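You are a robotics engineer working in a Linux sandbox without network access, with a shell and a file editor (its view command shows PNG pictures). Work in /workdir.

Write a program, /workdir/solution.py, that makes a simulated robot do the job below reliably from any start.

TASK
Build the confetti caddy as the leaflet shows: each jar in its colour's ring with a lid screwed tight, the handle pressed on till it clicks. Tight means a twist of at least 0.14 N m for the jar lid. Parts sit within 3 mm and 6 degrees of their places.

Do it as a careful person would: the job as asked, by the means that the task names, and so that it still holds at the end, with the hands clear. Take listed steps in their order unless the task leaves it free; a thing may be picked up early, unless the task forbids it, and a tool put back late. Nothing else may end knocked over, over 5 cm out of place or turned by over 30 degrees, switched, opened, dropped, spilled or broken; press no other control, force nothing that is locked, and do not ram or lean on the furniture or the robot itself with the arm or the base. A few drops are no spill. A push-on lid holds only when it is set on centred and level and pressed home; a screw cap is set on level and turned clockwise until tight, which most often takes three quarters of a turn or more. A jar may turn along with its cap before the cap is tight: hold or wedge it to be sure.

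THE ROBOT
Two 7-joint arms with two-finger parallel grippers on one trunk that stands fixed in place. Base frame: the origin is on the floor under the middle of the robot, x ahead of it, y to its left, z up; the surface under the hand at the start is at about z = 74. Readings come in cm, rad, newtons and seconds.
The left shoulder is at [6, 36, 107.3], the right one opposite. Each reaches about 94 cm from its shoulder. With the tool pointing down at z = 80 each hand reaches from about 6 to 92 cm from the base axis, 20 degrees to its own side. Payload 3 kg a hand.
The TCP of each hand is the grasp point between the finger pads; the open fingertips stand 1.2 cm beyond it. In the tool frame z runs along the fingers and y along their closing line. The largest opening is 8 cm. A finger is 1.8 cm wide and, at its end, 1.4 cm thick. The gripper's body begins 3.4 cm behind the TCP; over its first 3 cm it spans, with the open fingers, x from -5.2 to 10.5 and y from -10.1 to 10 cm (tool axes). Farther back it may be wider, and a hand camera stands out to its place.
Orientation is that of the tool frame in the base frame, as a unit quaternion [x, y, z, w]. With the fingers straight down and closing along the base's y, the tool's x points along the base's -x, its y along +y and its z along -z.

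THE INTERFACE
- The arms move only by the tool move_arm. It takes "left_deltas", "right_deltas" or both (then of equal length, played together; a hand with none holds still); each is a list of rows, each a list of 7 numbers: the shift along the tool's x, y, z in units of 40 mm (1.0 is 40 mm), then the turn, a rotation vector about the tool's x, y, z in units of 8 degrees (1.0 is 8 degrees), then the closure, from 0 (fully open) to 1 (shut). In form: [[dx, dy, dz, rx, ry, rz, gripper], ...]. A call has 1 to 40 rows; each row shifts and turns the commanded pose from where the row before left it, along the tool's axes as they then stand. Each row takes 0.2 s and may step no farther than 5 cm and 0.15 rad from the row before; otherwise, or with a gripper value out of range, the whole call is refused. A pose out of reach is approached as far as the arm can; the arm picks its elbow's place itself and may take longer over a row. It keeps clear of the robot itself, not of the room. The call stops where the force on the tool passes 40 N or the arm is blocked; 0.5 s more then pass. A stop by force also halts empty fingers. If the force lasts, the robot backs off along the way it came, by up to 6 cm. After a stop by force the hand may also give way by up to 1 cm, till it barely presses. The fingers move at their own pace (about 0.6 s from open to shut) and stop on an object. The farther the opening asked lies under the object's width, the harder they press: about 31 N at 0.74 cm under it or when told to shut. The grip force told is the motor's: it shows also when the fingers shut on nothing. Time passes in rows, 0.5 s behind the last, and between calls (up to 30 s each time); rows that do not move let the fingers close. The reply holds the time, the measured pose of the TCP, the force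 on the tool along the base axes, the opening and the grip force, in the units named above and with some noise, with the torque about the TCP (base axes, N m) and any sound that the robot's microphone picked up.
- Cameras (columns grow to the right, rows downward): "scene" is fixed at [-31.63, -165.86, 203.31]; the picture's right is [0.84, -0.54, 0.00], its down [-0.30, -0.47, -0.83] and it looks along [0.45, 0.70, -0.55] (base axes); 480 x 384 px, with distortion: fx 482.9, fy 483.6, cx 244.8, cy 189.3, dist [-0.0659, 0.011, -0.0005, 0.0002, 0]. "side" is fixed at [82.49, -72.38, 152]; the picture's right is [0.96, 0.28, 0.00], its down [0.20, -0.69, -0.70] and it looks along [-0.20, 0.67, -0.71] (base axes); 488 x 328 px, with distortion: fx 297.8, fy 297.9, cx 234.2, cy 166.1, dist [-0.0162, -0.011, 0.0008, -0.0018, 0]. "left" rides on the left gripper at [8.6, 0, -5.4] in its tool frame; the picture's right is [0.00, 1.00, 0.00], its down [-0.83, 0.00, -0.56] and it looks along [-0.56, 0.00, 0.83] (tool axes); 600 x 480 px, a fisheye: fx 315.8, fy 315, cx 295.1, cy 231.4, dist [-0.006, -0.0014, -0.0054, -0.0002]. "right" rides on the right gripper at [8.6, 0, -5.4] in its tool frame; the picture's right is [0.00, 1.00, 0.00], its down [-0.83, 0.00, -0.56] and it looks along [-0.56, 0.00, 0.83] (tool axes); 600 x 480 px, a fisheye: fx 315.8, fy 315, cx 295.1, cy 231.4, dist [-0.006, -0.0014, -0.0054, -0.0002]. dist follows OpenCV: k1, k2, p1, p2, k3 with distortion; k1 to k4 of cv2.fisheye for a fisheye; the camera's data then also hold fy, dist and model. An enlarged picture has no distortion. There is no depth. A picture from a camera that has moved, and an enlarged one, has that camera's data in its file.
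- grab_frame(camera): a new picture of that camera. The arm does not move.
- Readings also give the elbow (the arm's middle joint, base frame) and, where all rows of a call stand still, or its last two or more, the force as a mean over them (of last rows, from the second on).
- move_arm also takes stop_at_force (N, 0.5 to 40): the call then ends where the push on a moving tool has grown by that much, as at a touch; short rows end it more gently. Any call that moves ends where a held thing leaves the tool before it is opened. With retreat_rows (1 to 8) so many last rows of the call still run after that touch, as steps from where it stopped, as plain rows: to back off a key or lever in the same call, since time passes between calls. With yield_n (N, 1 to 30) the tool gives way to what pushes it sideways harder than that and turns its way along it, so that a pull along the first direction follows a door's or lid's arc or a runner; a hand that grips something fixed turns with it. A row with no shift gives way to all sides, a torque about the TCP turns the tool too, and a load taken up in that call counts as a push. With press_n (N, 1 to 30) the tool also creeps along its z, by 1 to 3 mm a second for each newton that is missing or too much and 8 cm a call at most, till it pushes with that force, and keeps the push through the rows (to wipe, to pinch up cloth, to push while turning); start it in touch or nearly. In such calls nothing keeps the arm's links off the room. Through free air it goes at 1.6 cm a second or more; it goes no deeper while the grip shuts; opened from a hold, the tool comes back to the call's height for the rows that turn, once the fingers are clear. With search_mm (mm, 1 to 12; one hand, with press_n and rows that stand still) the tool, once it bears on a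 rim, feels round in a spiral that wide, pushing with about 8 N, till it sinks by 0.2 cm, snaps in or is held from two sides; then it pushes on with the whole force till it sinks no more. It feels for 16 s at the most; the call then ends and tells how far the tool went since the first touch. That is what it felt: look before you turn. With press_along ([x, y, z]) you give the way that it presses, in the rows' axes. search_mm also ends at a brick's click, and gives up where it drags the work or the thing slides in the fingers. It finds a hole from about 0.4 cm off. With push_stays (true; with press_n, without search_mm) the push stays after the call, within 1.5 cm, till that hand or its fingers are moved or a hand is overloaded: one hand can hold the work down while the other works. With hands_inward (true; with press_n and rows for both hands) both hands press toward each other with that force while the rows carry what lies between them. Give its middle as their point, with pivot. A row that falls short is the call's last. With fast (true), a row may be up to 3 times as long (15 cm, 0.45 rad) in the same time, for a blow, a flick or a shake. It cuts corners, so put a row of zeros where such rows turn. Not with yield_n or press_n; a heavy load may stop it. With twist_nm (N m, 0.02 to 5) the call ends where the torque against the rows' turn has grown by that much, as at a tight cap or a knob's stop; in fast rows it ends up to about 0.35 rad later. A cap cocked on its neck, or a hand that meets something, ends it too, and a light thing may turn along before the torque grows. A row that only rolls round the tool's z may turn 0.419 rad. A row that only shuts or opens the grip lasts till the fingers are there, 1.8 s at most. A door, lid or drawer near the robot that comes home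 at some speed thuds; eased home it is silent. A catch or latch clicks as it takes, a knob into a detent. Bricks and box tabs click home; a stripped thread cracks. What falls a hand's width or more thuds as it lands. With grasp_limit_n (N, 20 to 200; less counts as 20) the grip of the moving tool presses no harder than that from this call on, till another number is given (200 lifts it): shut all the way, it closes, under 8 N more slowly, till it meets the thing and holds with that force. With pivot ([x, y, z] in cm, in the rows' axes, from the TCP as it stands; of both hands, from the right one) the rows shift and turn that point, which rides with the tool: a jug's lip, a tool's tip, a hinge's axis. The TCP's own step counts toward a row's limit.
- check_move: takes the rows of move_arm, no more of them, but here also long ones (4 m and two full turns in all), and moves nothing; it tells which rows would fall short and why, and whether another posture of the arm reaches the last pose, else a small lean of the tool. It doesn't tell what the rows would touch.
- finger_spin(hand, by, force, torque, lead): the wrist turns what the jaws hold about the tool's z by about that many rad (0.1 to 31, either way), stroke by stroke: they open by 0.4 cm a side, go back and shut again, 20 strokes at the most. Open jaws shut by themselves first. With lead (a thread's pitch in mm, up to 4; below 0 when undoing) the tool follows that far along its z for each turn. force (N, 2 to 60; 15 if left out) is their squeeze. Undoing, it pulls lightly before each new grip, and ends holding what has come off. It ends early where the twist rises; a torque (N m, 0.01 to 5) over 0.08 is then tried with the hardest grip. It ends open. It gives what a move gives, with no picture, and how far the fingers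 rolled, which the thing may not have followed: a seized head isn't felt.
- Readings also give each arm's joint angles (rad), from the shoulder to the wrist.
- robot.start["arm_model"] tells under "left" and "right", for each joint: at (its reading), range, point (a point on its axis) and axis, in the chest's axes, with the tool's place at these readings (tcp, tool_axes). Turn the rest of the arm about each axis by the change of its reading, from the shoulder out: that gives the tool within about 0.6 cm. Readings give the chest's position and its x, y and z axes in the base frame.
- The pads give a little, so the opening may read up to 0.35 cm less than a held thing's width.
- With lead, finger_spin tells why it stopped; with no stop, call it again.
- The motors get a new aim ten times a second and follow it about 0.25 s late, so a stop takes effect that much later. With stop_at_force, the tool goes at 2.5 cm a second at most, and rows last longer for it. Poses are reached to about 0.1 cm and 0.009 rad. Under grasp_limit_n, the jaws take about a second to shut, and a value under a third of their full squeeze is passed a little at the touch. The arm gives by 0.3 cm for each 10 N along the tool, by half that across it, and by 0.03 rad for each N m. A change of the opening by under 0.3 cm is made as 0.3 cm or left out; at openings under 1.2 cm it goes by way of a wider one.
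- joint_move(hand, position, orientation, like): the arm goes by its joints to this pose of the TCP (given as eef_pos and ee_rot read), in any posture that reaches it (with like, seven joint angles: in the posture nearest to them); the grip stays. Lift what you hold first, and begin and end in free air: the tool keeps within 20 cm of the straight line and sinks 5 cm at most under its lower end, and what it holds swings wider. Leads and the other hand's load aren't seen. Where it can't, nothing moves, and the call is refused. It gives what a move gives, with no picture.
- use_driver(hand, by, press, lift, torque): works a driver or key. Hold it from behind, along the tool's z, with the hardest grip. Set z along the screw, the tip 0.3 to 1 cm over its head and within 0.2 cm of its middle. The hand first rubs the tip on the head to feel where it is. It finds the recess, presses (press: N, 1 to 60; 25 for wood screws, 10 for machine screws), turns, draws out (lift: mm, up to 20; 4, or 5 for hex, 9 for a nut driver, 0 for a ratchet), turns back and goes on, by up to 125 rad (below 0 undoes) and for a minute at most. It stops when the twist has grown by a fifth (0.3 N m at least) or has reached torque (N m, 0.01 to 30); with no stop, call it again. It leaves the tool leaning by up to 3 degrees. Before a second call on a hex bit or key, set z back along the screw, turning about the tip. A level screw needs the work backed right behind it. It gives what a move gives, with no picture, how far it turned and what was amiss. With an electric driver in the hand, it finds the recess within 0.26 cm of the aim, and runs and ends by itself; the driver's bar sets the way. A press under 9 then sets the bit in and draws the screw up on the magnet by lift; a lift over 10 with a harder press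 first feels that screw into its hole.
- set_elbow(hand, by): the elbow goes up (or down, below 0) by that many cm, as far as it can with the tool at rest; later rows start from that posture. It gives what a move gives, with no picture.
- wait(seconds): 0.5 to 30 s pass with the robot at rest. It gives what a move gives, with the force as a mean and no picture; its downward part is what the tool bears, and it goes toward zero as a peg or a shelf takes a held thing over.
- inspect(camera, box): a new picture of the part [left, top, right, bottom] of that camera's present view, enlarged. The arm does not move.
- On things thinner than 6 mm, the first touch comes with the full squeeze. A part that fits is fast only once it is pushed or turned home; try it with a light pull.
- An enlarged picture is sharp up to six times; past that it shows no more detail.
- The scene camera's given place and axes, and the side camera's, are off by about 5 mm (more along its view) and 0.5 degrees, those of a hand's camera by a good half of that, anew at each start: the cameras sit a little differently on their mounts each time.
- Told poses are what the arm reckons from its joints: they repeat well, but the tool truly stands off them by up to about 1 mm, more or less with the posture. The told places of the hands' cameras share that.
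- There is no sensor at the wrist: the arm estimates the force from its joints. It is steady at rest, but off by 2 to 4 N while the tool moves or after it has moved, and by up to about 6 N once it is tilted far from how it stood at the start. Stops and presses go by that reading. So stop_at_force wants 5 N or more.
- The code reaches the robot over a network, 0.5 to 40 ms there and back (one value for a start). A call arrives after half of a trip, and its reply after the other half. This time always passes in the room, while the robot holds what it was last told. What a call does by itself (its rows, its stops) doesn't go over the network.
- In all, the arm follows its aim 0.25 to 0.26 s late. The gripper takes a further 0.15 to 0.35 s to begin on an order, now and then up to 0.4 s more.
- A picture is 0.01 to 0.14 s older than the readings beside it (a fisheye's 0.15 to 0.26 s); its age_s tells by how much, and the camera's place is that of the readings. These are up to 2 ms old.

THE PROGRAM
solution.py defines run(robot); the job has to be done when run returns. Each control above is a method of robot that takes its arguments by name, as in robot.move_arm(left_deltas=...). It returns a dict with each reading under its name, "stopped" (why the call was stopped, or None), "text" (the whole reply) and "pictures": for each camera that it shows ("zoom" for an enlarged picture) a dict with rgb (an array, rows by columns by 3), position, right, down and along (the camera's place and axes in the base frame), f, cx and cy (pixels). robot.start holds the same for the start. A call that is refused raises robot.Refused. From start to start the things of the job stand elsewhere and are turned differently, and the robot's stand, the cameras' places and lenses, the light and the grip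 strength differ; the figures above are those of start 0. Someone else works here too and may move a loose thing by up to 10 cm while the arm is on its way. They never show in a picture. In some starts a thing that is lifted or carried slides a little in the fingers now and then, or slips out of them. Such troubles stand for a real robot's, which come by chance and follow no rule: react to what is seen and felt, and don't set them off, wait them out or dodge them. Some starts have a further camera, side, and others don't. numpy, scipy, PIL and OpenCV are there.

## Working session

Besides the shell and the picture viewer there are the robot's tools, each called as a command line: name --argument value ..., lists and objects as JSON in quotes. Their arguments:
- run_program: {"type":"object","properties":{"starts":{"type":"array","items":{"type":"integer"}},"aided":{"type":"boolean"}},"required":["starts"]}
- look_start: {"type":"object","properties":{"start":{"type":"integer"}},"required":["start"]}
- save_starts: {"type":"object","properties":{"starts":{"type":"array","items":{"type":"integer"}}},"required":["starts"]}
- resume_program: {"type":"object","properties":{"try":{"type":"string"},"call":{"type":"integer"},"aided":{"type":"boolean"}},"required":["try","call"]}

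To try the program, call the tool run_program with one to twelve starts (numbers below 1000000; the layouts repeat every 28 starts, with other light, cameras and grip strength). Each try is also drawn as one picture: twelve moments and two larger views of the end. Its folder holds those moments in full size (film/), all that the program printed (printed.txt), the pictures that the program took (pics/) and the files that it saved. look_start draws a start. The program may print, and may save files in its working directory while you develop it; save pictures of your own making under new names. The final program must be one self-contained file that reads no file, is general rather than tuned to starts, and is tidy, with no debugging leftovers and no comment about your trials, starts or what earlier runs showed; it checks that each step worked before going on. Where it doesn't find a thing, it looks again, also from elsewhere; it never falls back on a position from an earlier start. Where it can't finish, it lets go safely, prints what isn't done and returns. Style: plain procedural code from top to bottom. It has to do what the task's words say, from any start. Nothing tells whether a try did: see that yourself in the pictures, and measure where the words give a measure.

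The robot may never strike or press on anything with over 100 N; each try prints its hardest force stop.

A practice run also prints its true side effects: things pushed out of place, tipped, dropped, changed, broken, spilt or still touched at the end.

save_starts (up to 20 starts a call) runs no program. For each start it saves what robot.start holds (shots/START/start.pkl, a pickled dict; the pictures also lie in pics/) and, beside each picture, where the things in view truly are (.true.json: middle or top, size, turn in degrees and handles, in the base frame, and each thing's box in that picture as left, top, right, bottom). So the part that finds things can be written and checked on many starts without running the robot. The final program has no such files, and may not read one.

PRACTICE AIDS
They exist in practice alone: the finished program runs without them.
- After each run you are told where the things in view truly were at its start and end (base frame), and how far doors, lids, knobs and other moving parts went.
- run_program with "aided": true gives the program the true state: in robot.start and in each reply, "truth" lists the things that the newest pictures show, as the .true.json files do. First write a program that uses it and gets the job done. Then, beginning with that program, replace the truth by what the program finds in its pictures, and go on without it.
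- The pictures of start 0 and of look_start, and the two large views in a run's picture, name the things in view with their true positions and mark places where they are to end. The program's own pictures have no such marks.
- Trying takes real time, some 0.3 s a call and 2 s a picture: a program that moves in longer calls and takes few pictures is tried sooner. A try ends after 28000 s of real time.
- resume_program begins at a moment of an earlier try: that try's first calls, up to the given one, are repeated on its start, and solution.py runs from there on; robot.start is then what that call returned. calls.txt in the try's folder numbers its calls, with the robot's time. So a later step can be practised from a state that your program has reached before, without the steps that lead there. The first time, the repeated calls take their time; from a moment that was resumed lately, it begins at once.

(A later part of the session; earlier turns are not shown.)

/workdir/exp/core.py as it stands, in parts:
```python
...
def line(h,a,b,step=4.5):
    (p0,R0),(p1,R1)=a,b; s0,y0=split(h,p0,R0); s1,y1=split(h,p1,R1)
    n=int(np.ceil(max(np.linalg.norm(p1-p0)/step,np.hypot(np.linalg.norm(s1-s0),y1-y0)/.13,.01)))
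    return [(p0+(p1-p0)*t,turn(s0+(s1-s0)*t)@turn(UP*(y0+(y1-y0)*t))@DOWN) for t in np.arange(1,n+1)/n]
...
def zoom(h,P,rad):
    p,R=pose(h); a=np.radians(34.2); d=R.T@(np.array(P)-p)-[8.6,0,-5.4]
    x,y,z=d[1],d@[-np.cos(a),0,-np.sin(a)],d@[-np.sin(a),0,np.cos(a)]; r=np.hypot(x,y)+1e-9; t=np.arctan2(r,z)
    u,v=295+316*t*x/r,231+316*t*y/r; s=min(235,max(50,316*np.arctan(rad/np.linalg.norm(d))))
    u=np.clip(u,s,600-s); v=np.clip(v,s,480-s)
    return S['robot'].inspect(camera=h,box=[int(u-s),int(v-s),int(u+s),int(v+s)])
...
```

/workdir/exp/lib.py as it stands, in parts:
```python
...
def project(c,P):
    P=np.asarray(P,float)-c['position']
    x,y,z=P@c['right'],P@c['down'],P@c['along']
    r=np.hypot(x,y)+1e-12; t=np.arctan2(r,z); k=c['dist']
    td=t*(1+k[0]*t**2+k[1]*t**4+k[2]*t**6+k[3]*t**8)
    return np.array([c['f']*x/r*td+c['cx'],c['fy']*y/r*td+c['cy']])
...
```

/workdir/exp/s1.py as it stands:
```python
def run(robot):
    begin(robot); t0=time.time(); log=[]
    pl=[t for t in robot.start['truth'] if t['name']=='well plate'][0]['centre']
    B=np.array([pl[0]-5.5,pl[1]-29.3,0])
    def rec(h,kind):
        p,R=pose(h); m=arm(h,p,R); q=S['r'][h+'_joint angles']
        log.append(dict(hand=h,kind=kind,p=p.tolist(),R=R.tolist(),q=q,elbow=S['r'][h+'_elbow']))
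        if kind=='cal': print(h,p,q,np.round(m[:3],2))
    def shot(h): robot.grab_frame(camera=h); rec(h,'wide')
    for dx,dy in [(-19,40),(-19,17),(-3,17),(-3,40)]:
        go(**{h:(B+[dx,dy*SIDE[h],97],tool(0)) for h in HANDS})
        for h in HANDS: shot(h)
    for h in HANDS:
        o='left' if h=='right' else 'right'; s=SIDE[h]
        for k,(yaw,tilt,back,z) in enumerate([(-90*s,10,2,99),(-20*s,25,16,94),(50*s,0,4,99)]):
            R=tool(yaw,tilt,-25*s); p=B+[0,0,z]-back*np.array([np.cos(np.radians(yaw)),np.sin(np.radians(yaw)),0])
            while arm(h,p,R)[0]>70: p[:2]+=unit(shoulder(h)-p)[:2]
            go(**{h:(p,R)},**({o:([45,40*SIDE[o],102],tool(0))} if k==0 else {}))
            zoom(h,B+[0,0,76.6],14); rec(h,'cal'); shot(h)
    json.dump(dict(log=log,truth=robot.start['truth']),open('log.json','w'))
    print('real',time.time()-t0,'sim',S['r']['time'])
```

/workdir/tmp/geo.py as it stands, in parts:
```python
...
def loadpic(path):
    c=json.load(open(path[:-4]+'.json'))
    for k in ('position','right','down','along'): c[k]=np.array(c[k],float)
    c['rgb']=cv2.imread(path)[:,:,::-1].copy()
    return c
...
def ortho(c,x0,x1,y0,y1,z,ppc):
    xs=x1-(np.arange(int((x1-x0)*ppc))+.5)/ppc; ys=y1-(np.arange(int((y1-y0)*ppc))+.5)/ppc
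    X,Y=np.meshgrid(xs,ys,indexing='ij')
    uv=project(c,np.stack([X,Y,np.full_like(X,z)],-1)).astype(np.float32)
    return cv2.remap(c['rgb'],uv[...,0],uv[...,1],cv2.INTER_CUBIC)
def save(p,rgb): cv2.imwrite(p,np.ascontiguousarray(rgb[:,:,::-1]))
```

View /workdir/tmp/m.png

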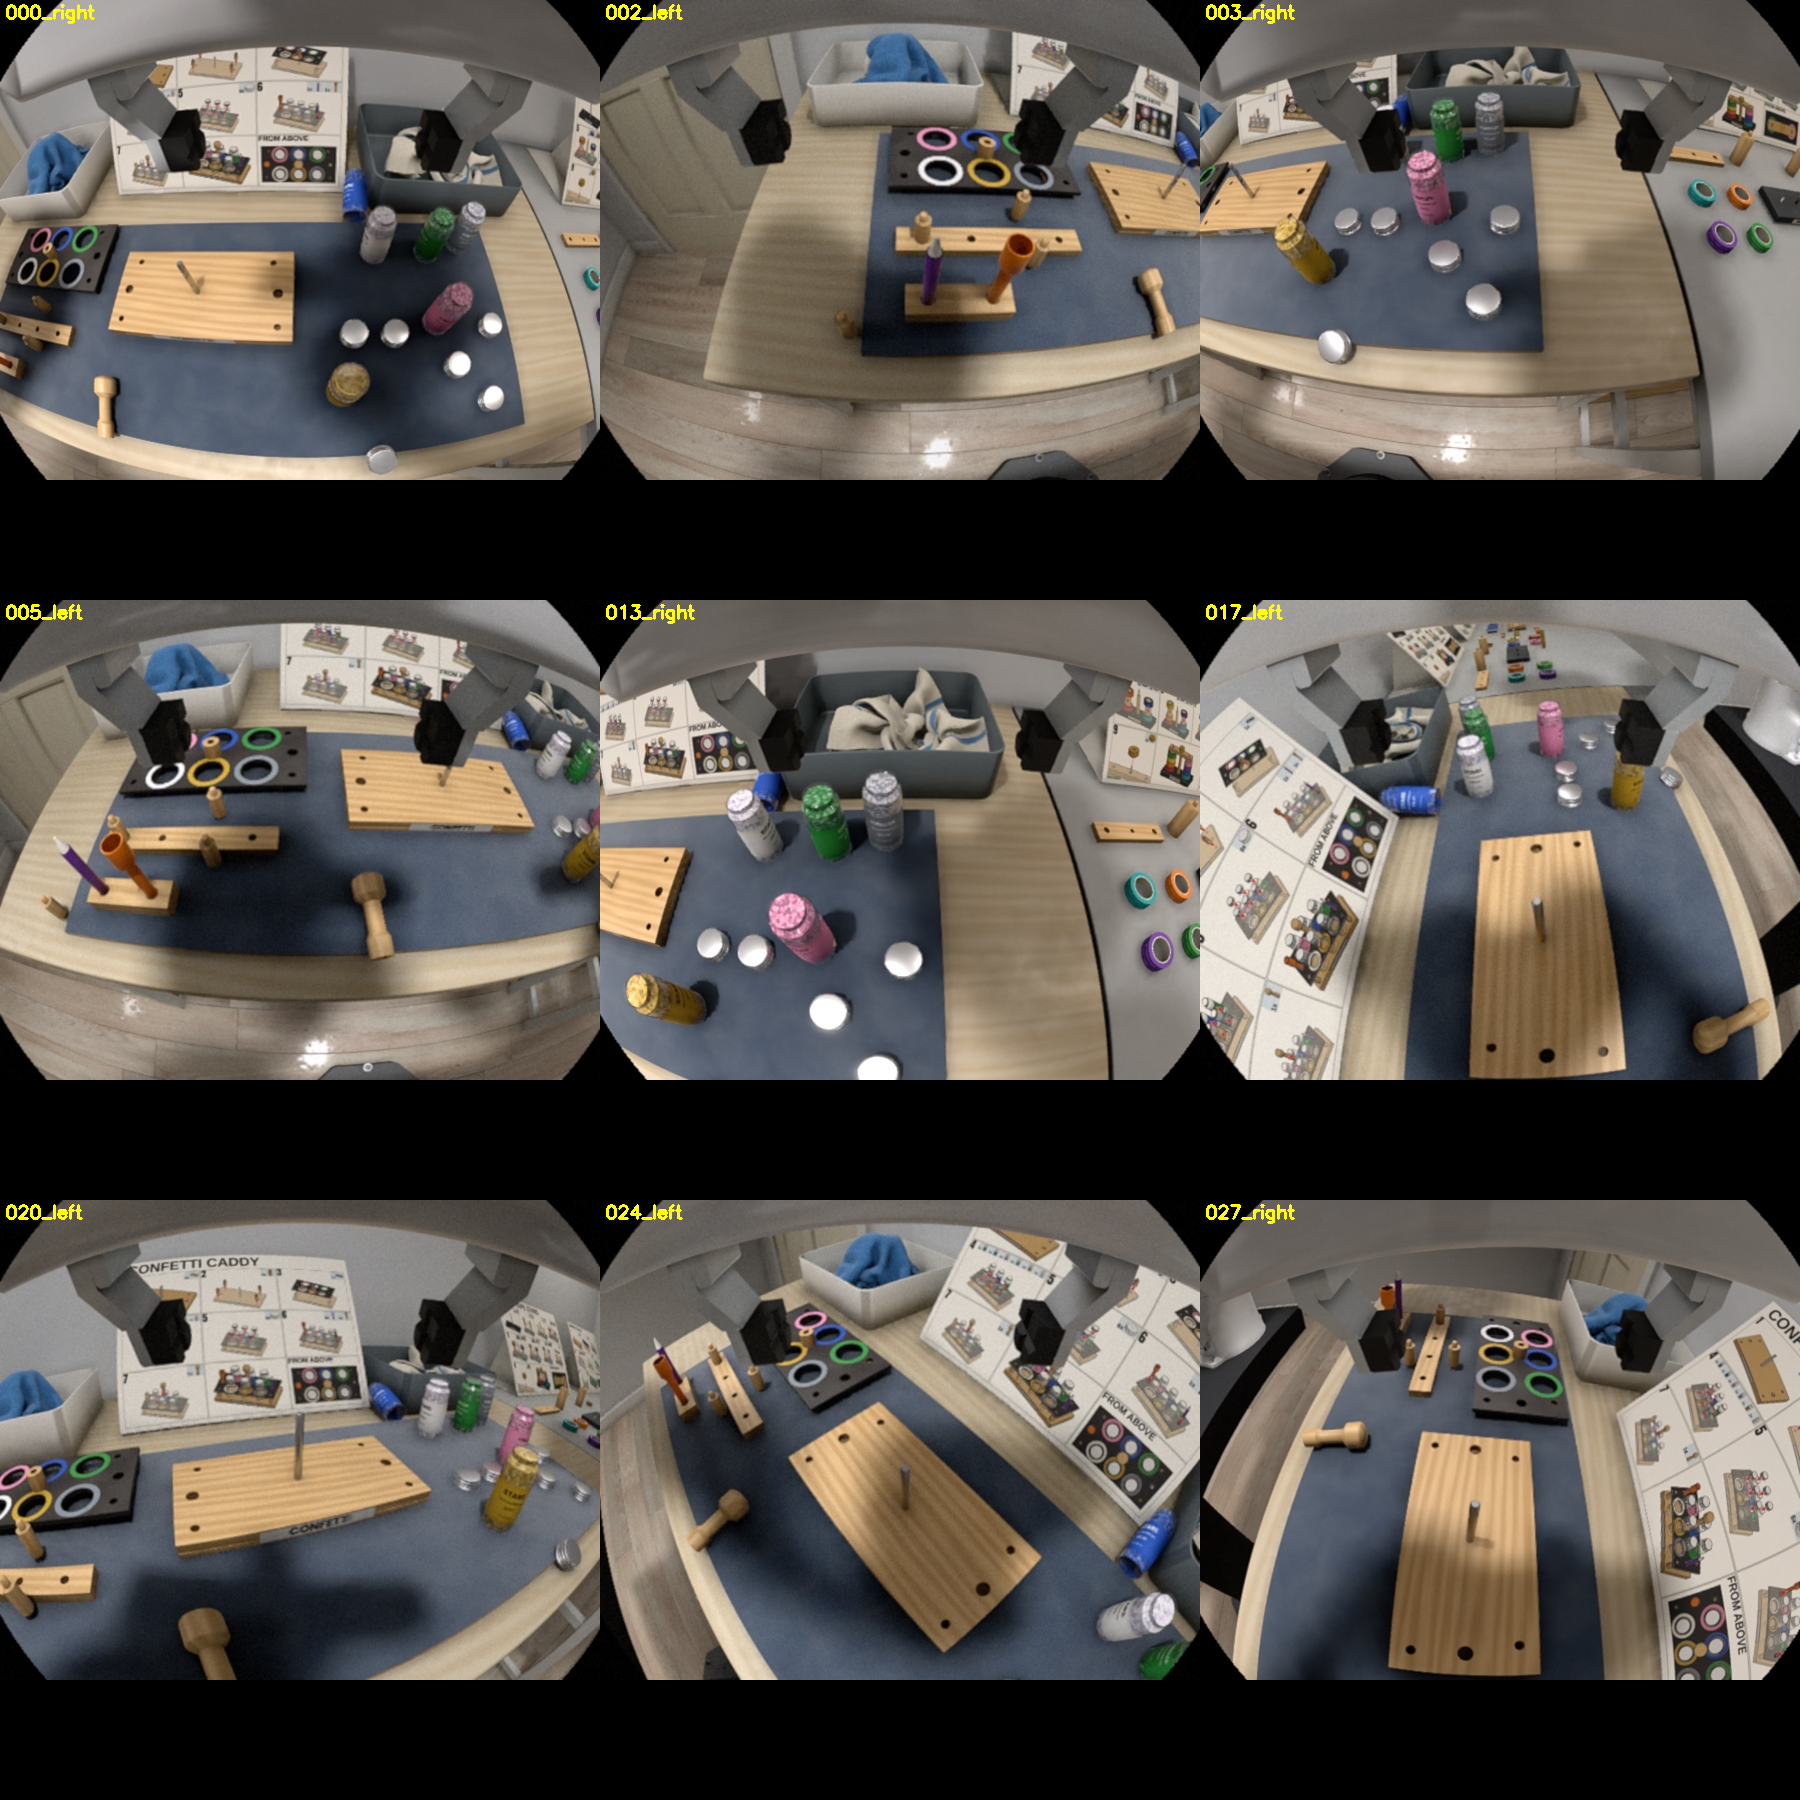

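```bash
cd /workdir; cat > tmp/t1.py <<'E'
import sys,glob; sys.path.insert(0,'tmp')
from geo import *
rows=[]
for s in (1,3,10,24,12):
    d=f'runs/017_start{s}/'; L=json.load(open(d+'log.json'))
    pl=[t for t in L['truth'] if t['name']=='well plate'][0]['centre']; bx,by=pl[0]-5.5,pl[1]-29.3
    fs=sorted(glob.glob(d+'pics/*_left.png')+glob.glob(d+'pics/*_right.png'))
    ims=[]
    for k,z in ((7,74),(7,81),(10,81),(14,81)):
        c=loadpic(fs[k]); im=ortho(c,bx+6,bx+30,by-36,by+2,z,11).copy()
        for x in range(10,30,5): cv2.line(im,(0,int((30-x)*11)),(8,int((30-x)*11)),(255,255,0)); cv2.putText(im,str(x),(10,int((30-x)*11)+4),0,.4,(255,255,0))
        for y in range(-35,1,5): cv2.line(im,(int((2-y)*11),0),(int((2-y)*11),8),(255,255,0)); cv2.putText(im,str(y),(int((2-y)*11)-10,20),0,.4,(255,255,0))
        cv2.putText(im,f'{s} z{z}',(150,255),0,.6,(255,255,0),2); ims.append(im)
    rows.append(np.hstack(ims))
save('tmp/m.png',np.vstack(rows))
E
python3 tmp/t1.py
```

```text
(no output)
```

View /workdir/tmp/m.png

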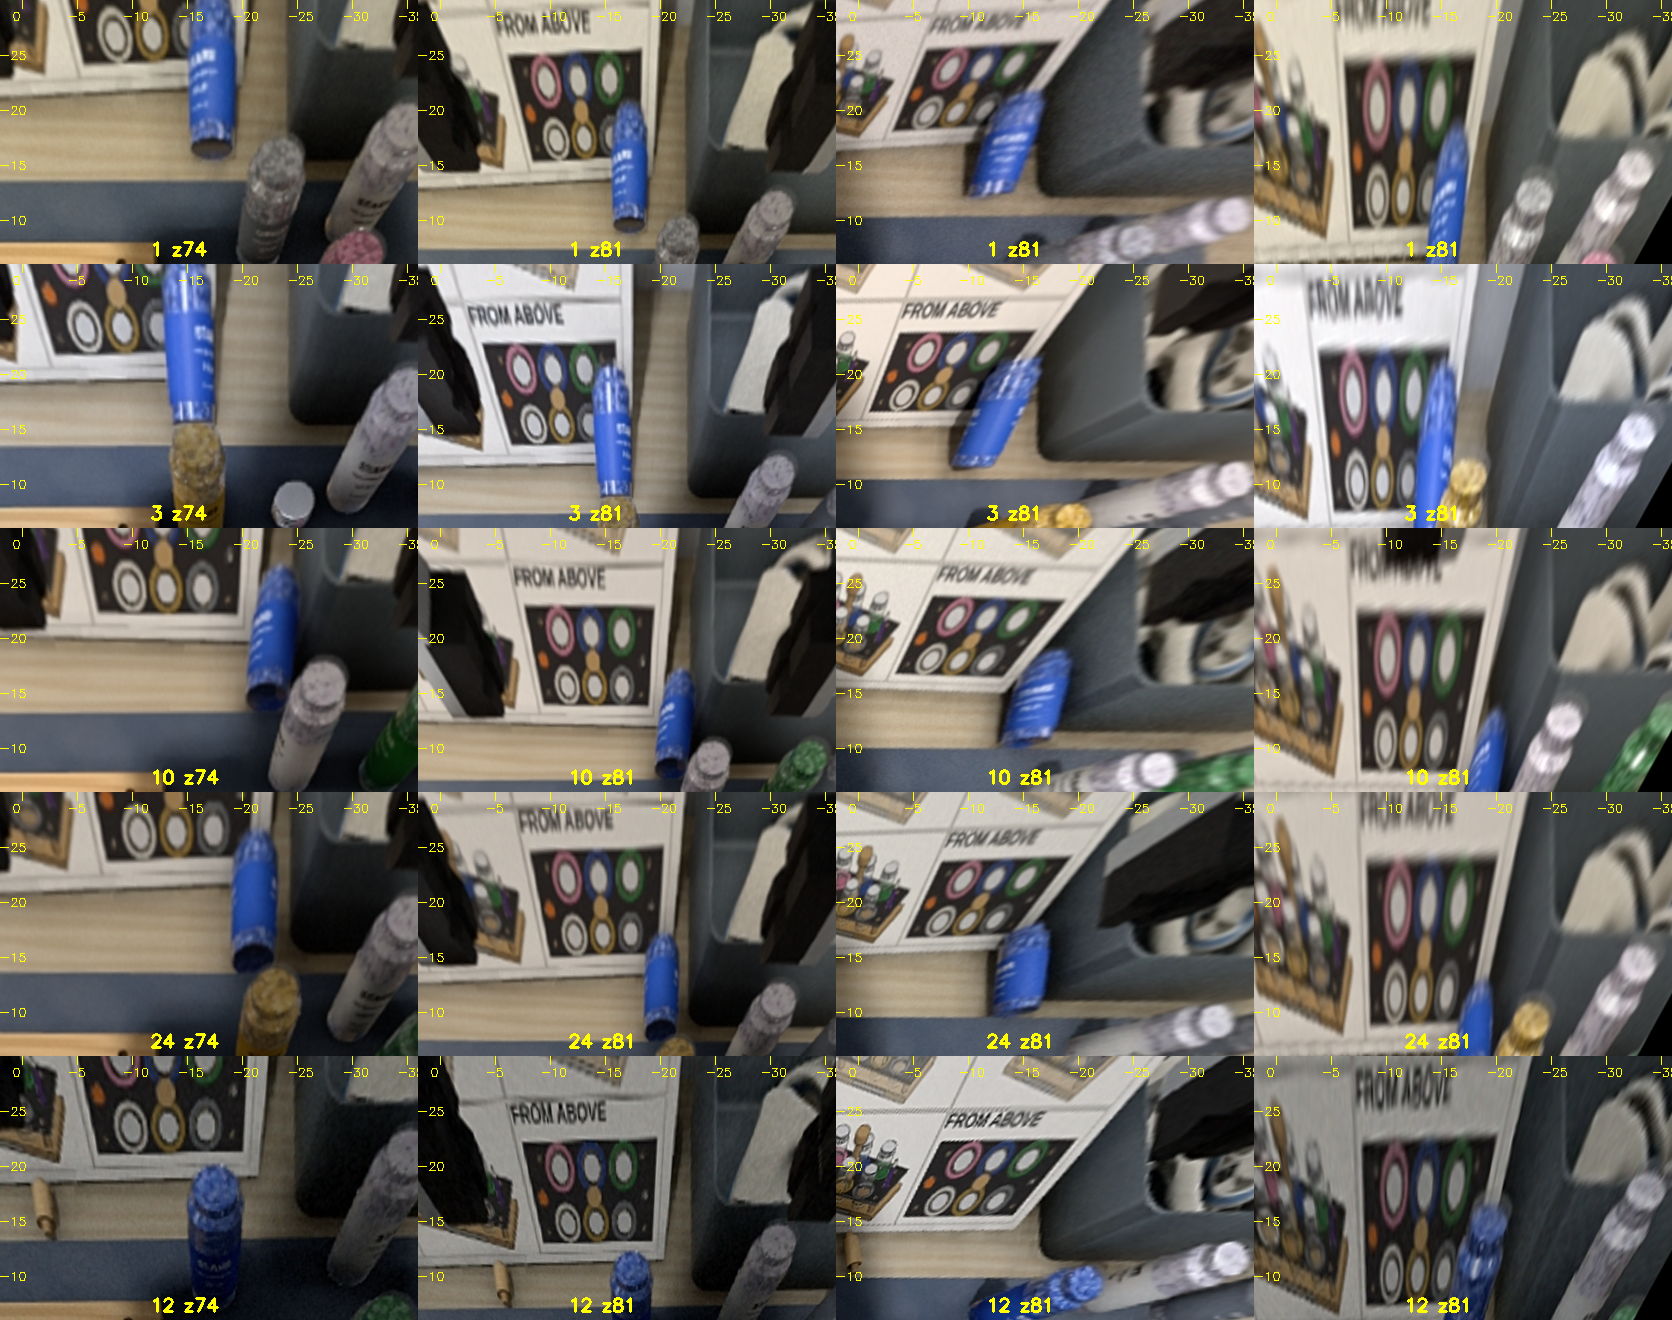

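```bash
cd /workdir
cat > src/10_vision.py <<'E'
def make_view(picture, hand):
    view = dict(hand=hand, told_eye=np.array(picture['position'], float), rgb=picture['rgb'].astype(np.float32),
                told_axes=np.array([picture[k] for k in ('right', 'down', 'along')], float),
                f=(picture['f'], picture.get('fy', picture['f'])), middle=(picture['cx'], picture['cy']),
                fisheye=picture['dist'] if picture.get('model') == 'fisheye' else None)
    view['smooth'] = cv2.GaussianBlur(view['rgb'], (0, 0), .7 if view['fisheye'] else 1.2)
    apply_mount(view)
    return view


def apply_mount(view):
    """Corrects the told camera pose by the measured error of the camera's mount."""
    error = mounts[view['hand']]
    view['eye'] = view['told_eye'] + error[:3] @ view['told_axes']
    view['axes'] = turn(error[3:]).T @ view['told_axes']


def project(view, points):
    q = (points - view['eye']).astype(np.float32) @ view['axes'].T.astype(np.float32)
    x, y, z = q[..., 0], q[..., 1], q[..., 2]
    if view['fisheye']:
        k1, k2, k3, k4 = view['fisheye']
        r = np.sqrt(x * x + y * y) + 1e-6
        t = np.minimum(np.arctan2(r, z), 1.3)
        s = t * t
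        scale = t * (1 + s * (k1 + s * (k2 + s * (k3 + s * k4)))) / r
    else:
        scale = 1 / np.maximum(z, .01)
    return np.stack([x * scale * view['f'][0] + view['middle'][0], y * scale * view['f'][1] + view['middle'][1]], -1)


def sample(image, pixels, outside=np.nan):
    flat = pixels.reshape(-1, 2).astype(np.float32)
    padded = np.resize(flat, (len(flat) // 1000 + 1, 1000, 2))
    values = cv2.remap(image, padded, None, cv2.INTER_LINEAR, borderValue=(outside,) * 4)
    return values.reshape(-1, *image.shape[2:])[:len(flat)].reshape(*pixels.shape[:-1], *image.shape[2:])


def circle_edges(x, y, z, radius, count=24):
    a = np.arange(count) * 2 * np.pi / count
    out = np.stack([np.cos(a), np.sin(a), 0 * a], 1)
    return np.hstack([[x, y, z] + radius * out, np.cross(UP, out)])


def rectangle_edges(half_x, half_y, z):
    along_y = [[s * half_x, y, z, 0, 1, 0] for s in (-1, 1) for y in np.linspace(-.9, .9, 16) * half_y]
    along_x = [[x, s * half_y, z, 1, 0, 0] for s in (-1, 1) for x in np.linspace(-.8, .8, 8) * half_x]
    return np.array(along_y + along_x, float)


def radius_at(profile, heights):
    outer = profile[np.argmin(profile[:, 1]):np.argmax(profile[:, 1]) + 2]
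    return np.interp(heights, np.maximum.accumulate(outer[:, 1]) + np.arange(len(outer)) * 1e-6, outer[:, 0], 0, 0)


def turned_edges(profile, eye, spacing):
    """The outline and the sharp rims that an eye sees of a turned shape, as points and tangents."""
    far, bearing = np.hypot(eye[0], eye[1]) + 1e-6, np.arctan2(eye[1], eye[0])
    steps = np.diff(profile, axis=0)
    normals = unit(steps[:, ::-1] * [1, -1])
    facing = lambda i, j, a: normals[i, 0] * (far * np.cos(a) - profile[j, 0]) + normals[i, 1] * (eye[2] - profile[j, 1]) > 0
    found = []
    for i, ((r, h), step, (out, up)) in enumerate(zip(profile, steps, normals)):
        length = np.linalg.norm(step)
        cosine = (r * out - up * (eye[2] - h)) / (out * far) if out > .01 else 2
        if abs(cosine) < 1:
            count = int(length * np.hypot(far, (eye[2] - h) * .5) / np.hypot(far, eye[2] - h) / spacing + .5)
            found += [[r + step[0] * t, h + step[1] * t, side * np.arccos(cosine), step[0] / length, step[1] / length, 0]
                      for t in (np.arange(count) + .5) / max(count, 1) for side in (-1, 1)]
        if i and r > 0:
            a = np.linspace(-np.pi, np.pi, max(8, int(2 * np.pi * r / spacing)), endpoint=False) + .1
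            before, after = facing(i - 1, i, a), facing(i, i, a)
            convex = steps[i - 1, 0] * step[1] - steps[i - 1, 1] * step[0] > 0
            crease = before & after & (normals[i - 1] @ normals[i] < .3)
            found += [[r, h, x, 0, 0, 1] for x in a[crease | (convex & (before != after))]]
    r, h, a, t_out, t_up, t_round = np.array(found).T[..., None]
    out = np.hstack([np.cos(a + bearing), np.sin(a + bearing), 0 * a])
    points = r * out + h * UP
    ray = points[:, None] + unit(eye - points)[:, None] * np.geomspace(.15, 9, 24)[:, None]
    inside = np.hypot(ray[..., 0], ray[..., 1]) < radius_at(profile, ray[..., 2]) - .03
    return np.hstack([points, t_out * out + t_up * UP + t_round * np.cross(UP, out)])[~inside.any(1)]


def edges(kind, pose, eye, spacing=.25):
    p, R = pose
    local = FLAT_EDGES[kind] if kind in FLAT_EDGES else turned_edges(LOOKS[kind], (eye - p) @ R, spacing)
    return p + local[:, :3] @ R.T, local[:, 3:] @ R.T


def edge_offsets(view, points, tangents, span):
    """How far the nearest strong edge of the picture lies from each model edge, in which direction, and how clear it is."""
    across = unit(np.cross(points - view['eye'], tangents))
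    pixel = np.linalg.norm(points - view['eye'], axis=1) / view['f'][0]
    reach = np.maximum(span, 3 * pixel)
    t = np.linspace(-1, 1, 33)
    line = points[:, None] + (reach[:, None] * t)[..., None] * across[:, None]
    step = (np.maximum(pixel, span / 16)[:, None] * across)[:, None]
    slide = (np.maximum(pixel, .04)[:, None] * tangents)[:, None]
    read = lambda shift: sample(view['smooth'], project(view, line + shift))
    change = np.linalg.norm(sum(read(k * slide + step) - read(k * slide - step) for k in (-1, 0, 1)), axis=2) / 3
    seen = np.isfinite(change).all(1)
    change = np.nan_to_num(change)
    peak = (change[:, 1:-1] >= change[:, :-2]) & (change[:, 1:-1] > change[:, 2:])
    merit = peak * np.sqrt(change[:, 1:-1]) * (1 - .5 * t[1:-1] ** 2)
    i, n = merit.argmax(1) + 1, np.arange(len(points))
    a, b, c = change[n, i - 1], change[n, i], change[n, i + 1]
    offset = reach * (t[i] + np.clip((a - c) / (2 * np.minimum(a - 2 * b + c, -1e-6)), -.5, .5) / 16)
    clear = b / (b + 4 + .06 * np.nan_to_num(read(0)[n, i]).mean(1)) * (merit.max(1) > 0)
    return offset, across, clear * seen, seen, pixel


def edge_equations(view, kind, pose, span):
    points, tangents = edges(kind, pose, view['eye'])
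    offset, across, clear, seen, pixel = edge_offsets(view, points, tangents, span)
    noise = np.hypot(.5 * pixel, .02)
    weight = clear / (1 + (offset / np.maximum(span / 3, 1.5 * noise)) ** 2) ** 2 / noise ** 2 / 8
    agreement = (clear * np.exp(-(offset / (2.5 * noise)) ** 2))[seen]
    return points, across, offset, weight, agreement


def fit(kind, pose, views, freedom, span=.4, frame=None):
    """Fits a pose to the pictures. freedom: the expected error in shift and turn along the frame's axes."""
    p, R = pose
    frame = np.eye(3) if frame is None else frame
    basis = np.kron(np.eye(2), frame) * freedom
    state = np.zeros(6)
    for reach in np.geomspace(span, .1, 7):
        normal, target, agreement = np.eye(6), -state, []
        for view in views:
            points, across, offset, weight, agreed = edge_equations(view, kind, (p, R), reach)
            rows = np.hstack([across, np.cross(points - p, across)]) @ basis
            normal, target = normal + (rows.T * weight) @ rows, target + (rows.T * weight) @ offset
            agreement.append(agreed.sum() / max(len(agreed), len(points) * .4))
        state = state + np.linalg.solve(normal, target)
        change = basis @ state
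        p, R = pose[0] + change[:3], turn(change[3:]) @ pose[1]
    return (p, R), np.array(agreement)


def calibrate(views, base):
    """Finds the mount errors of both hand cameras and the base's pose together."""
    spread = np.array([.4] * 3 + [.008] * 3 + [.4] * 3 + [.008] * 3 + [2, 2, .03, 1e-5, 1e-5, .1])
    state, pose = np.zeros(18), base
    for reach in np.geomspace(.9, .08, 12):
        normal, target, agreement = np.diag(spread ** -2), -state / spread ** 2, []
        for view in views:
            points, across, offset, weight, agreed = edge_equations(view, 'base', pose, reach)
            rows, first = np.zeros((len(points), 18)), 6 * HANDS.index(view['hand'])
            rows[:, first:first + 3] = -across @ view['axes'].T
            rows[:, first + 3:first + 6] = -np.cross(points - view['eye'], across) @ view['axes'].T
            rows[:, 12:] = np.hstack([across, np.cross(points - pose[0], across)])
            normal, target = normal + (rows.T * weight) @ rows, target + (rows.T * weight) @ offset
            agreement.append(agreed.mean() if len(agreed) else 0)
        state = state + np.linalg.solve(normal, target)
        mounts.update(left=state[:6], right=state[6:12])
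        pose = base[0] + state[12:15], turn(state[15:]) @ base[1]
        for view in views:
            apply_mount(view)
    return pose, np.array(agreement)
E
cat > tmp/dev.py <<'E'
import sys,glob,json,numpy as np,cv2,time
from scipy.spatial.transform import Rotation
np.set_printoptions(precision=3,suppress=True,linewidth=200)
def loadp(path):
    c=json.load(open(path[:-4]+'.json')); c['rgb']=cv2.imread(path)[:,:,::-1].copy(); return c
def save(p,rgb): cv2.imwrite(p,np.ascontiguousarray(np.clip(rgb,0,255).astype(np.uint8)[:,:,::-1]))
def grid(ims,cols,size=None):
    if size: ims=[cv2.resize(i,size,interpolation=cv2.INTER_CUBIC) for i in ims]
    ims=list(ims)
    while len(ims)%cols: ims.append(ims[0]*0)
    return np.vstack([np.hstack(ims[i:i+cols]) for i in range(0,len(ims),cols)])
E
cat > tmp/t2.py <<'E'
exec(open('tmp/dev.py').read())
UP=np.array([0.,0,1]); HANDS=('left','right')
def turn(v): return Rotation.from_rotvec(v).as_matrix()
def unit(v): return v/(np.linalg.norm(v,axis=-1,keepdims=True)+1e-12)
exec(open('src/10_vision.py').read())
H=[(4.5,9.8,.47),(4.5,-9.8,.47),(-4.5,10.7,.47),(-4.5,-10.7,.47),(0,10.6,.71),(0,-10.6,.71)]
FLAT_EDGES={'base':np.vstack([rectangle_edges(6.25,12.5,0)]+[circle_edges(x,y,0,r) for x,y,r in H])}
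res=[]
for d in sorted(glob.glob('runs/017_start*/')):
    L=json.load(open(d+'log.json')); pl=[t for t in L['truth'] if t['name']=='well plate'][0]['centre']
    B=np.array([pl[0]-5.5,pl[1]-29.3,76.6]); mounts={h:np.zeros(6) for h in HANDS}
    V=[make_view(loadp(f),HANDS[i//3]) for i,f in enumerate(sorted(glob.glob(d+'pics/*zoom.png')))]
    t=time.time(); pose,ag=calibrate(V,(B,np.eye(3)))
    print(d,pose[0]-B,round(pose[1][1,0],4),ag.round(2),mounts['left'],mounts['right'],round(time.time()-t,2))
    for v in V:
        P,T=edges('base',pose,v['eye']); o,D,c,s,px=edge_offsets(v,P,T,.25)
        res.append((D,o,c))
D=np.array([r[0] for r in res]);o=np.array([r[1] for r in res]);c=np.array([r[2] for r in res])
E=FLAT_EDGES['base']; N=np.cross(E[:,3:],UP); k=(D*N).sum(2); e=np.where(c>.4,o/k,np.nan)
m=np.nanmedian(e,0)
print([np.round(np.nanmedian(m[a:b]),3) for a,b in ((0,16),(16,32),(32,40),(40,48))])
for i in range(6):
    s=slice(48+24*i,72+24*i); print(H[i],np.linalg.lstsq(np.c_[N[s,:2],np.ones(24)],m[s],rcond=None)[0])
ims=[]
for v in V:
    im=v['rgb'].copy()
    for u in project(v,edges('base',pose,v['eye'])[0]): cv2.circle(im,tuple(int(x*16) for x in u),14,(0,255,0),-1,cv2.LINE_AA,4)
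    ims.append(im[::-1,::-1])
save('tmp/m.png',grid(ims,3,(600,600)))
E
python3 tmp/t2.py
```

```text
runs/017_start1/ [ 0.089 -0.086 -0.008] 0.0037 [0.62 0.65 0.56 0.59 0.67 0.63] [-0.076 -0.024  0.272  0.    -0.004  0.003] [-0.219  0.161 -0.018  0.001 -0.001  0.   ] 0.13
runs/017_start10/ [-0.047 -0.211 -0.014] -0.005 [0.62 0.66 0.61 0.61 0.4  0.64] [ 0.031 -0.04   0.237 -0.009 -0.005 -0.   ] [ 0.21   0.373 -0.702  0.007  0.002  0.006] 0.13
runs/017_start11/ [-0.04  -0.084  0.005] -0.0068 [0.59 0.62 0.57 0.43 0.66 0.26] [-0.001 -0.11  -0.056 -0.004 -0.007 -0.005] [ 0.122  0.135 -0.412 -0.001 -0.008  0.004] 0.13
runs/017_start12/ [-0.042 -0.127 -0.022] 0.0035 [0.71 0.76 0.74 0.54 0.7  0.73] [ 0.009 -0.254 -0.063  0.002  0.005 -0.003] [ 0.155  0.103  0.297 -0.004  0.008  0.007] 0.13
runs/017_start2/ [ 0.012 -0.206 -0.014] 0.0027 [0.71 0.41 0.28 0.66 0.73 0.75] [-0.007  0.275 -0.113  0.004  0.012 -0.003] [ 0.017  0.345 -0.364 -0.005 -0.001 -0.001] 0.13
runs/017_start20/ [ 0.026 -0.161 -0.021] 0.0058 [0.63 0.66 0.6  0.65 0.67 0.61] [-0.135  0.007 -0.145 -0.001 -0.002 -0.   ] [ 0.098  0.168  0.29  -0.001  0.008 -0.007] 0.13
runs/017_start22/ [ 0.011 -0.228 -0.019] 0.0013 [0.62 0.67 0.63 0.51 0.61 0.61] [ 0.125  0.029  0.113 -0.     0.004 -0.001] [-0.124 -0.088  0.214  0.001  0.008 -0.006] 0.13
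runs/017_start24/ [-0.031 -0.234 -0.009] -0.004 [0.35 0.15 0.25 0.64 0.68 0.68] [ 0.267 -0.116  0.289 -0.005 -0.004 -0.   ] [-0.21  -0.027 -0.093 -0.003  0.    -0.   ] 0.12
runs/017_start25/ [ 0.08  -0.265 -0.002] -0.0042 [0.64 0.67 0.59 0.55 0.55 0.64] [ 0.056 -0.181  0.215 -0.003 -0.001  0.008] [ 0.273 -0.01  -0.406  0.003  0.001 -0.001] 0.13
runs/017_start26/ [-0.021 -0.205  0.004] -0.0018 [0.74 0.77 0.75 0.54 0.46 0.57] [-0.129 -0.03  -0.081 -0.002  0.004  0.003] [ 0.135  0.45   0.427  0.002 -0.007  0.006] 0.13
runs/017_start27/ [-0.026 -0.208  0.022] 0.0005 [0.72 0.69 0.58 0.56 0.65 0.69] [-0.247  0.357 -0.236 -0.004  0.003  0.   ] [-0.041  0.054  0.552  0.007 -0.006 -0.001] 0.13
runs/017_start3/ [ 0.022 -0.257 -0.009] -0.0022 [0.68 0.71 0.63 0.67 0.71 0.68] [-0.284  0.001  0.438 -0.003 -0.005 -0.   ] [-0.167  0.133 -0.228 -0.    -0.002  0.004] 0.13
[np.float64(-0.009), np.float64(0.01), np.float64(0.016), np.float64(-0.005)]
(4.5, 9.8, 0.47) [ 0.005  0.007 -0.053]
(4.5, -9.8, 0.47) [ 0.007 -0.009 -0.058]
(-4.5, 10.7, 0.47) [ 0.002  0.007 -0.046]
(-4.5, -10.7, 0.47) [-0.008 -0.011 -0.055]
(0, 10.6, 0.71) [-0.002  0.011 -0.062]
(0, -10.6, 0.71) [-0.004 -0.01  -0.063]
```

View /workdir/tmp/m.png

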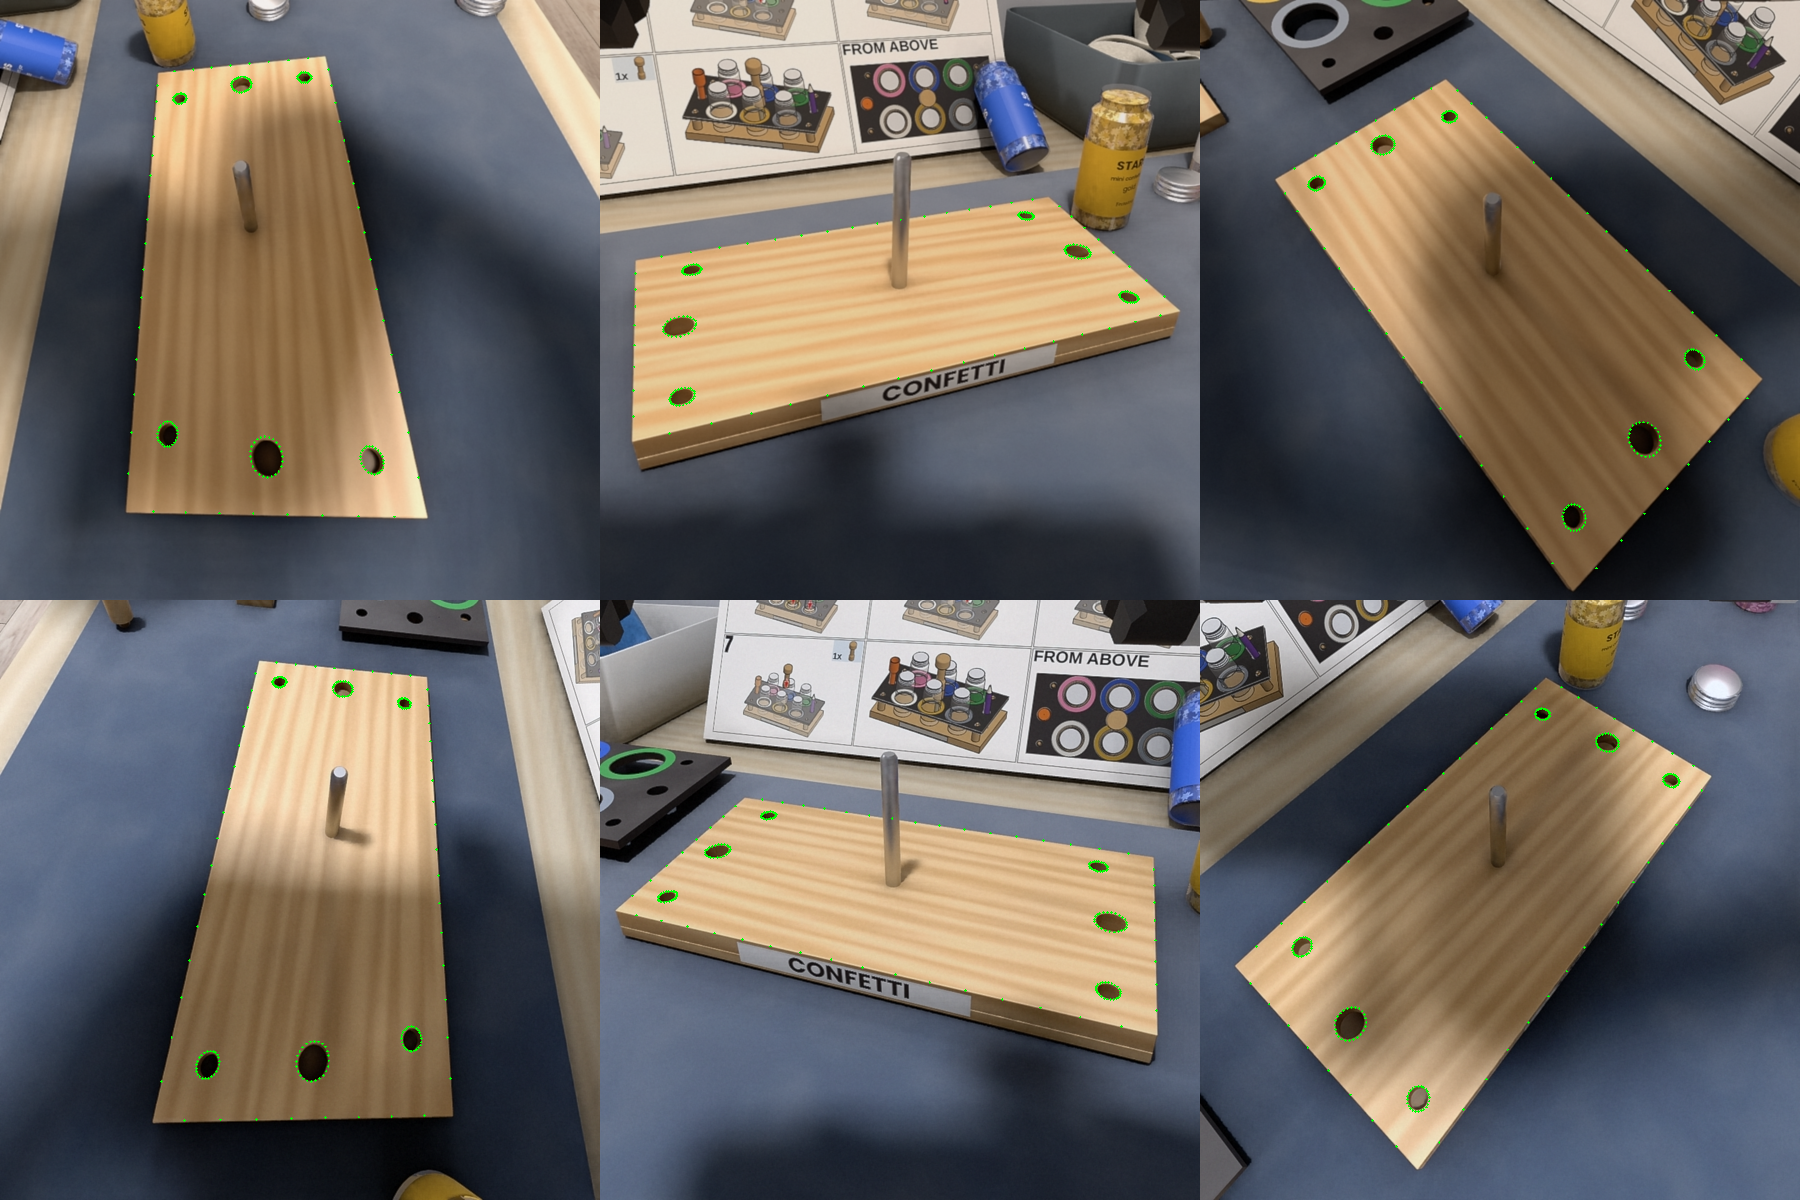

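```bash
cd /workdir; cat > tmp/t3.py <<'E'
exec(open('tmp/dev.py').read())
from scipy.optimize import least_squares
UP=np.array([0.,0,1]); HANDS=('left','right')
def turn(v): return Rotation.from_rotvec(v).as_matrix()
def unit(v): return v/(np.linalg.norm(v,axis=-1,keepdims=True)+1e-12)
exec(open('src/10_vision.py').read())
H=[(4.5,9.8,.42),(4.5,-9.8,.42),(-4.5,10.7,.42),(-4.5,-10.7,.42),(0,10.6,.65),(0,-10.6,.65)]
FLAT_EDGES={'base':np.vstack([rectangle_edges(6.25,12.5,0)]+[circle_edges(x,y,0,r) for x,y,r in H])}
for d in sorted(glob.glob('runs/017_start*/'))[:7]:
    L=json.load(open(d+'log.json')); pl=[t for t in L['truth'] if t['name']=='well plate'][0]['centre']
    B=np.array([pl[0]-5.5,pl[1]-29.4,76.6]); mounts={h:np.zeros(6) for h in HANDS}
    V=[make_view(loadp(f),HANDS[i//3]) for i,f in enumerate(sorted(glob.glob(d+'pics/*zoom.png')))]
    F=[]
    for v in V:
        ps,ag=fit('base',(B,np.eye(3)),[v],[1,1,1,.03,.03,.03],1.)
        ps,ag=fit('base',ps,[v],[1,1,1,.03,.03,.03],.3); F.append((ps,ag[0]))
    print(d,[round(f[1],2) for f in F])
    def res(x,idx):
        out=[]
        for i in idx:
            v=V[i]; (p,R),_=F[i]; A=v['told_axes']; Q=A.T@turn(x[3:6])@A
            out+=[*(v['told_eye']+x[:3]@A+Q@(p-v['told_eye'])-B-x[6:9]),*(10*Rotation.from_matrix(Q@R@turn(-UP*x[9])).as_rotvec())]
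        return np.array(out)
    for idx in ((0,1,2),(3,4,5)):
        o=least_squares(lambda x:np.r_[res(x,idx),x[8]],np.zeros(10)); print('  ',o.x,'|',o.fun[:-1].reshape(3,6).round(2).tolist())
print(json.load(open(sorted(glob.glob(d+'pics/*zoom.json'))[0])))
print(json.load(open(sorted(glob.glob(d+'pics/*left.json'))[5])))
E
python3 tmp/t3.py
```

```text
runs/017_start1/ [np.float64(0.86), np.float64(0.86), np.float64(0.85), np.float64(0.9), np.float64(0.9), np.float64(0.87)]
   [-0.102 -0.03   0.255  0.    -0.004  0.004  0.068  0.016 -0.007  0.003] | [[0.0, -0.01, 0.01, 0.01, -0.01, 0.02], [-0.02, 0.02, 0.01, 0.01, -0.01, 0.01], [0.01, -0.01, -0.03, -0.01, -0.02, -0.03]]
   [-0.143  0.071  0.034 -0.001 -0.002  0.     0.098  0.038 -0.014  0.003] | [[0.02, 0.02, 0.01, 0.02, -0.02, -0.03], [-0.04, 0.01, -0.06, -0.01, -0.0, 0.01], [0.02, -0.03, 0.03, 0.01, -0.01, 0.02]]
runs/017_start10/ [np.float64(0.89), np.float64(0.88), np.float64(0.88), np.float64(0.9), np.float64(0.6), np.float64(0.88)]
   [ 0.035 -0.049  0.235 -0.01  -0.007  0.006 -0.042 -0.127  0.    -0.011] | [[-0.02, -0.01, 0.03, -0.01, 0.02, 0.01], [0.02, 0.02, -0.02, 0.04, -0.03, 0.01], [0.0, -0.02, -0.01, -0.02, -0.01, -0.02]]
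   [ 0.451  0.041 -0.429  0.002 -0.009  0.019 -0.228 -0.068 -0.095 -0.019] | [[0.25, 0.09, -0.21, 0.05, 0.01, -0.01], [-0.42, -0.01, 0.27, 0.06, 0.3, 0.02], [0.16, -0.09, -0.15, -0.02, 0.02, -0.01]]
runs/017_start11/ [np.float64(0.88), np.float64(0.88), np.float64(0.87), np.float64(0.92), np.float64(0.9), np.float64(0.89)]
   [-0.098  0.014 -0.127 -0.001 -0.003 -0.006 -0.043  0.083  0.012 -0.003] | [[-0.04, 0.01, 0.02, -0.0, 0.02, 0.02], [0.06, 0.01, -0.03, 0.03, -0.01, -0.0], [-0.02, -0.02, 0.02, 0.02, -0.02, -0.01]]
   [-0.176  0.191 -0.43   0.001 -0.005 -0.     0.17  -0.172 -0.022 -0.001] | [[0.03, 0.03, -0.06, -0.02, -0.02, 0.04], [-0.06, -0.01, -0.03, -0.0, 0.02, -0.03], [0.03, -0.02, 0.07, 0.03, -0.05, -0.01]]
runs/017_start12/ [np.float64(0.91), np.float64(0.9), np.float64(0.91), np.float64(0.91), np.float64(0.55), np.float64(0.88)]
   [-0.004 -0.231 -0.026  0.002  0.004  0.001 -0.024 -0.039 -0.003 -0.002] | [[-0.0, -0.0, 0.03, -0.03, 0.01, 0.02], [-0.01, -0.0, -0.03, 0.02, -0.0, -0.01], [0.01, 0.01, -0.0, 0.01, 0.01, -0.01]]
   [ 1.013  0.092 -0.032 -0.006 -0.03   0.05  -0.04   0.144  0.082 -0.058] | [[-0.19, -0.1, 0.25, 0.14, -0.01, 0.03], [0.34, 0.13, -0.43, -0.01, -0.12, -0.1], [-0.15, -0.03, 0.26, -0.05, 0.04, 0.08]]
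runs/017_start2/ [np.float64(0.91), np.float64(0.28), np.float64(0.47), np.float64(0.92), np.float64(0.91), np.float64(0.9)]
   [ 1.466  0.181  0.574 -0.001 -0.053  0.038  0.086 -0.232 -0.002 -0.062] | [[0.0, -0.04, -0.38, 0.07, 0.21, -0.1], [0.02, 0.04, 0.03, 0.09, 0.04, 0.1], [-0.02, -0.01, 0.35, 0.03, 0.09, -0.0]]
   [ 0.048  0.294 -0.331 -0.006 -0.002 -0.001  0.001 -0.12  -0.012  0.003] | [[0.02, 0.01, 0.09, 0.03, -0.02, -0.03], [-0.05, 0.01, -0.01, -0.0, -0.01, 0.01], [0.03, -0.02, -0.09, 0.01, -0.03, 0.01]]
runs/017_start20/ [np.float64(0.9), np.float64(0.9), np.float64(0.91), np.float64(0.92), np.float64(0.91), np.float64(0.91)]
   [-0.237 -0.185 -0.171 -0.007  0.001  0.003 -0.006 -0.039  0.006  0.003] | [[-0.01, 0.01, 0.06, -0.03, -0.0, 0.0], [0.03, -0.04, -0.09, -0.01, -0.0, 0.0], [-0.01, 0.03, 0.04, 0.03, 0.01, -0.0]]
   [-0.139  0.216  0.314 -0.001  0.015 -0.011  0.08  -0.062 -0.001  0.014] | [[0.03, -0.01, 0.04, 0.01, 0.01, -0.02], [-0.03, 0.05, -0.02, -0.03, -0.02, 0.01], [0.0, -0.04, -0.01, 0.02, -0.02, 0.01]]
runs/017_start22/ [np.float64(0.89), np.float64(0.89), np.float64(0.89), np.float64(0.89), np.float64(0.88), np.float64(0.86)]
   [ 0.122 -0.044  0.176 -0.002  0.004 -0.     0.015 -0.161 -0.016 -0.   ] | [[0.02, -0.02, 0.01, -0.01, -0.01, 0.02], [-0.05, 0.0, -0.03, 0.01, 0.01, -0.0], [0.03, 0.02, -0.0, -0.0, -0.01, -0.02]]
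   [-0.119 -0.133  0.278  0.001  0.01  -0.013  0.01  -0.074 -0.021  0.009] | [[0.02, 0.03, -0.03, 0.0, 0.01, -0.03], [-0.05, -0.01, -0.06, -0.03, -0.01, 0.0], [0.03, -0.02, 0.06, 0.02, -0.02, 0.03]]
{'position': [63.01, 11.62, 103.59], 'right': [0.9876, 0.0089, 0.1565], 'down': [-0.0903, -0.7844, 0.6137], 'along': [0.1282, -0.6202, -0.7739], 'f': 474.6, 'cx': 396.7, 'cy': 509.2, 'age_s': 0.25}
{'position': [63.01, 11.63, 103.59], 'right': [0.9876, 0.0091, 0.1566], 'down': [-0.0901, -0.7844, 0.6138], 'along': [0.1284, -0.6203, -0.7738], 'f': 315.8, 'cx': 295.1, 'cy': 231.4, 'fy': 315.0, 'dist': [-0.006, -0.0014, -0.0054, -0.0002], 'model': 'fisheye', 'age_s': 0.246}
```

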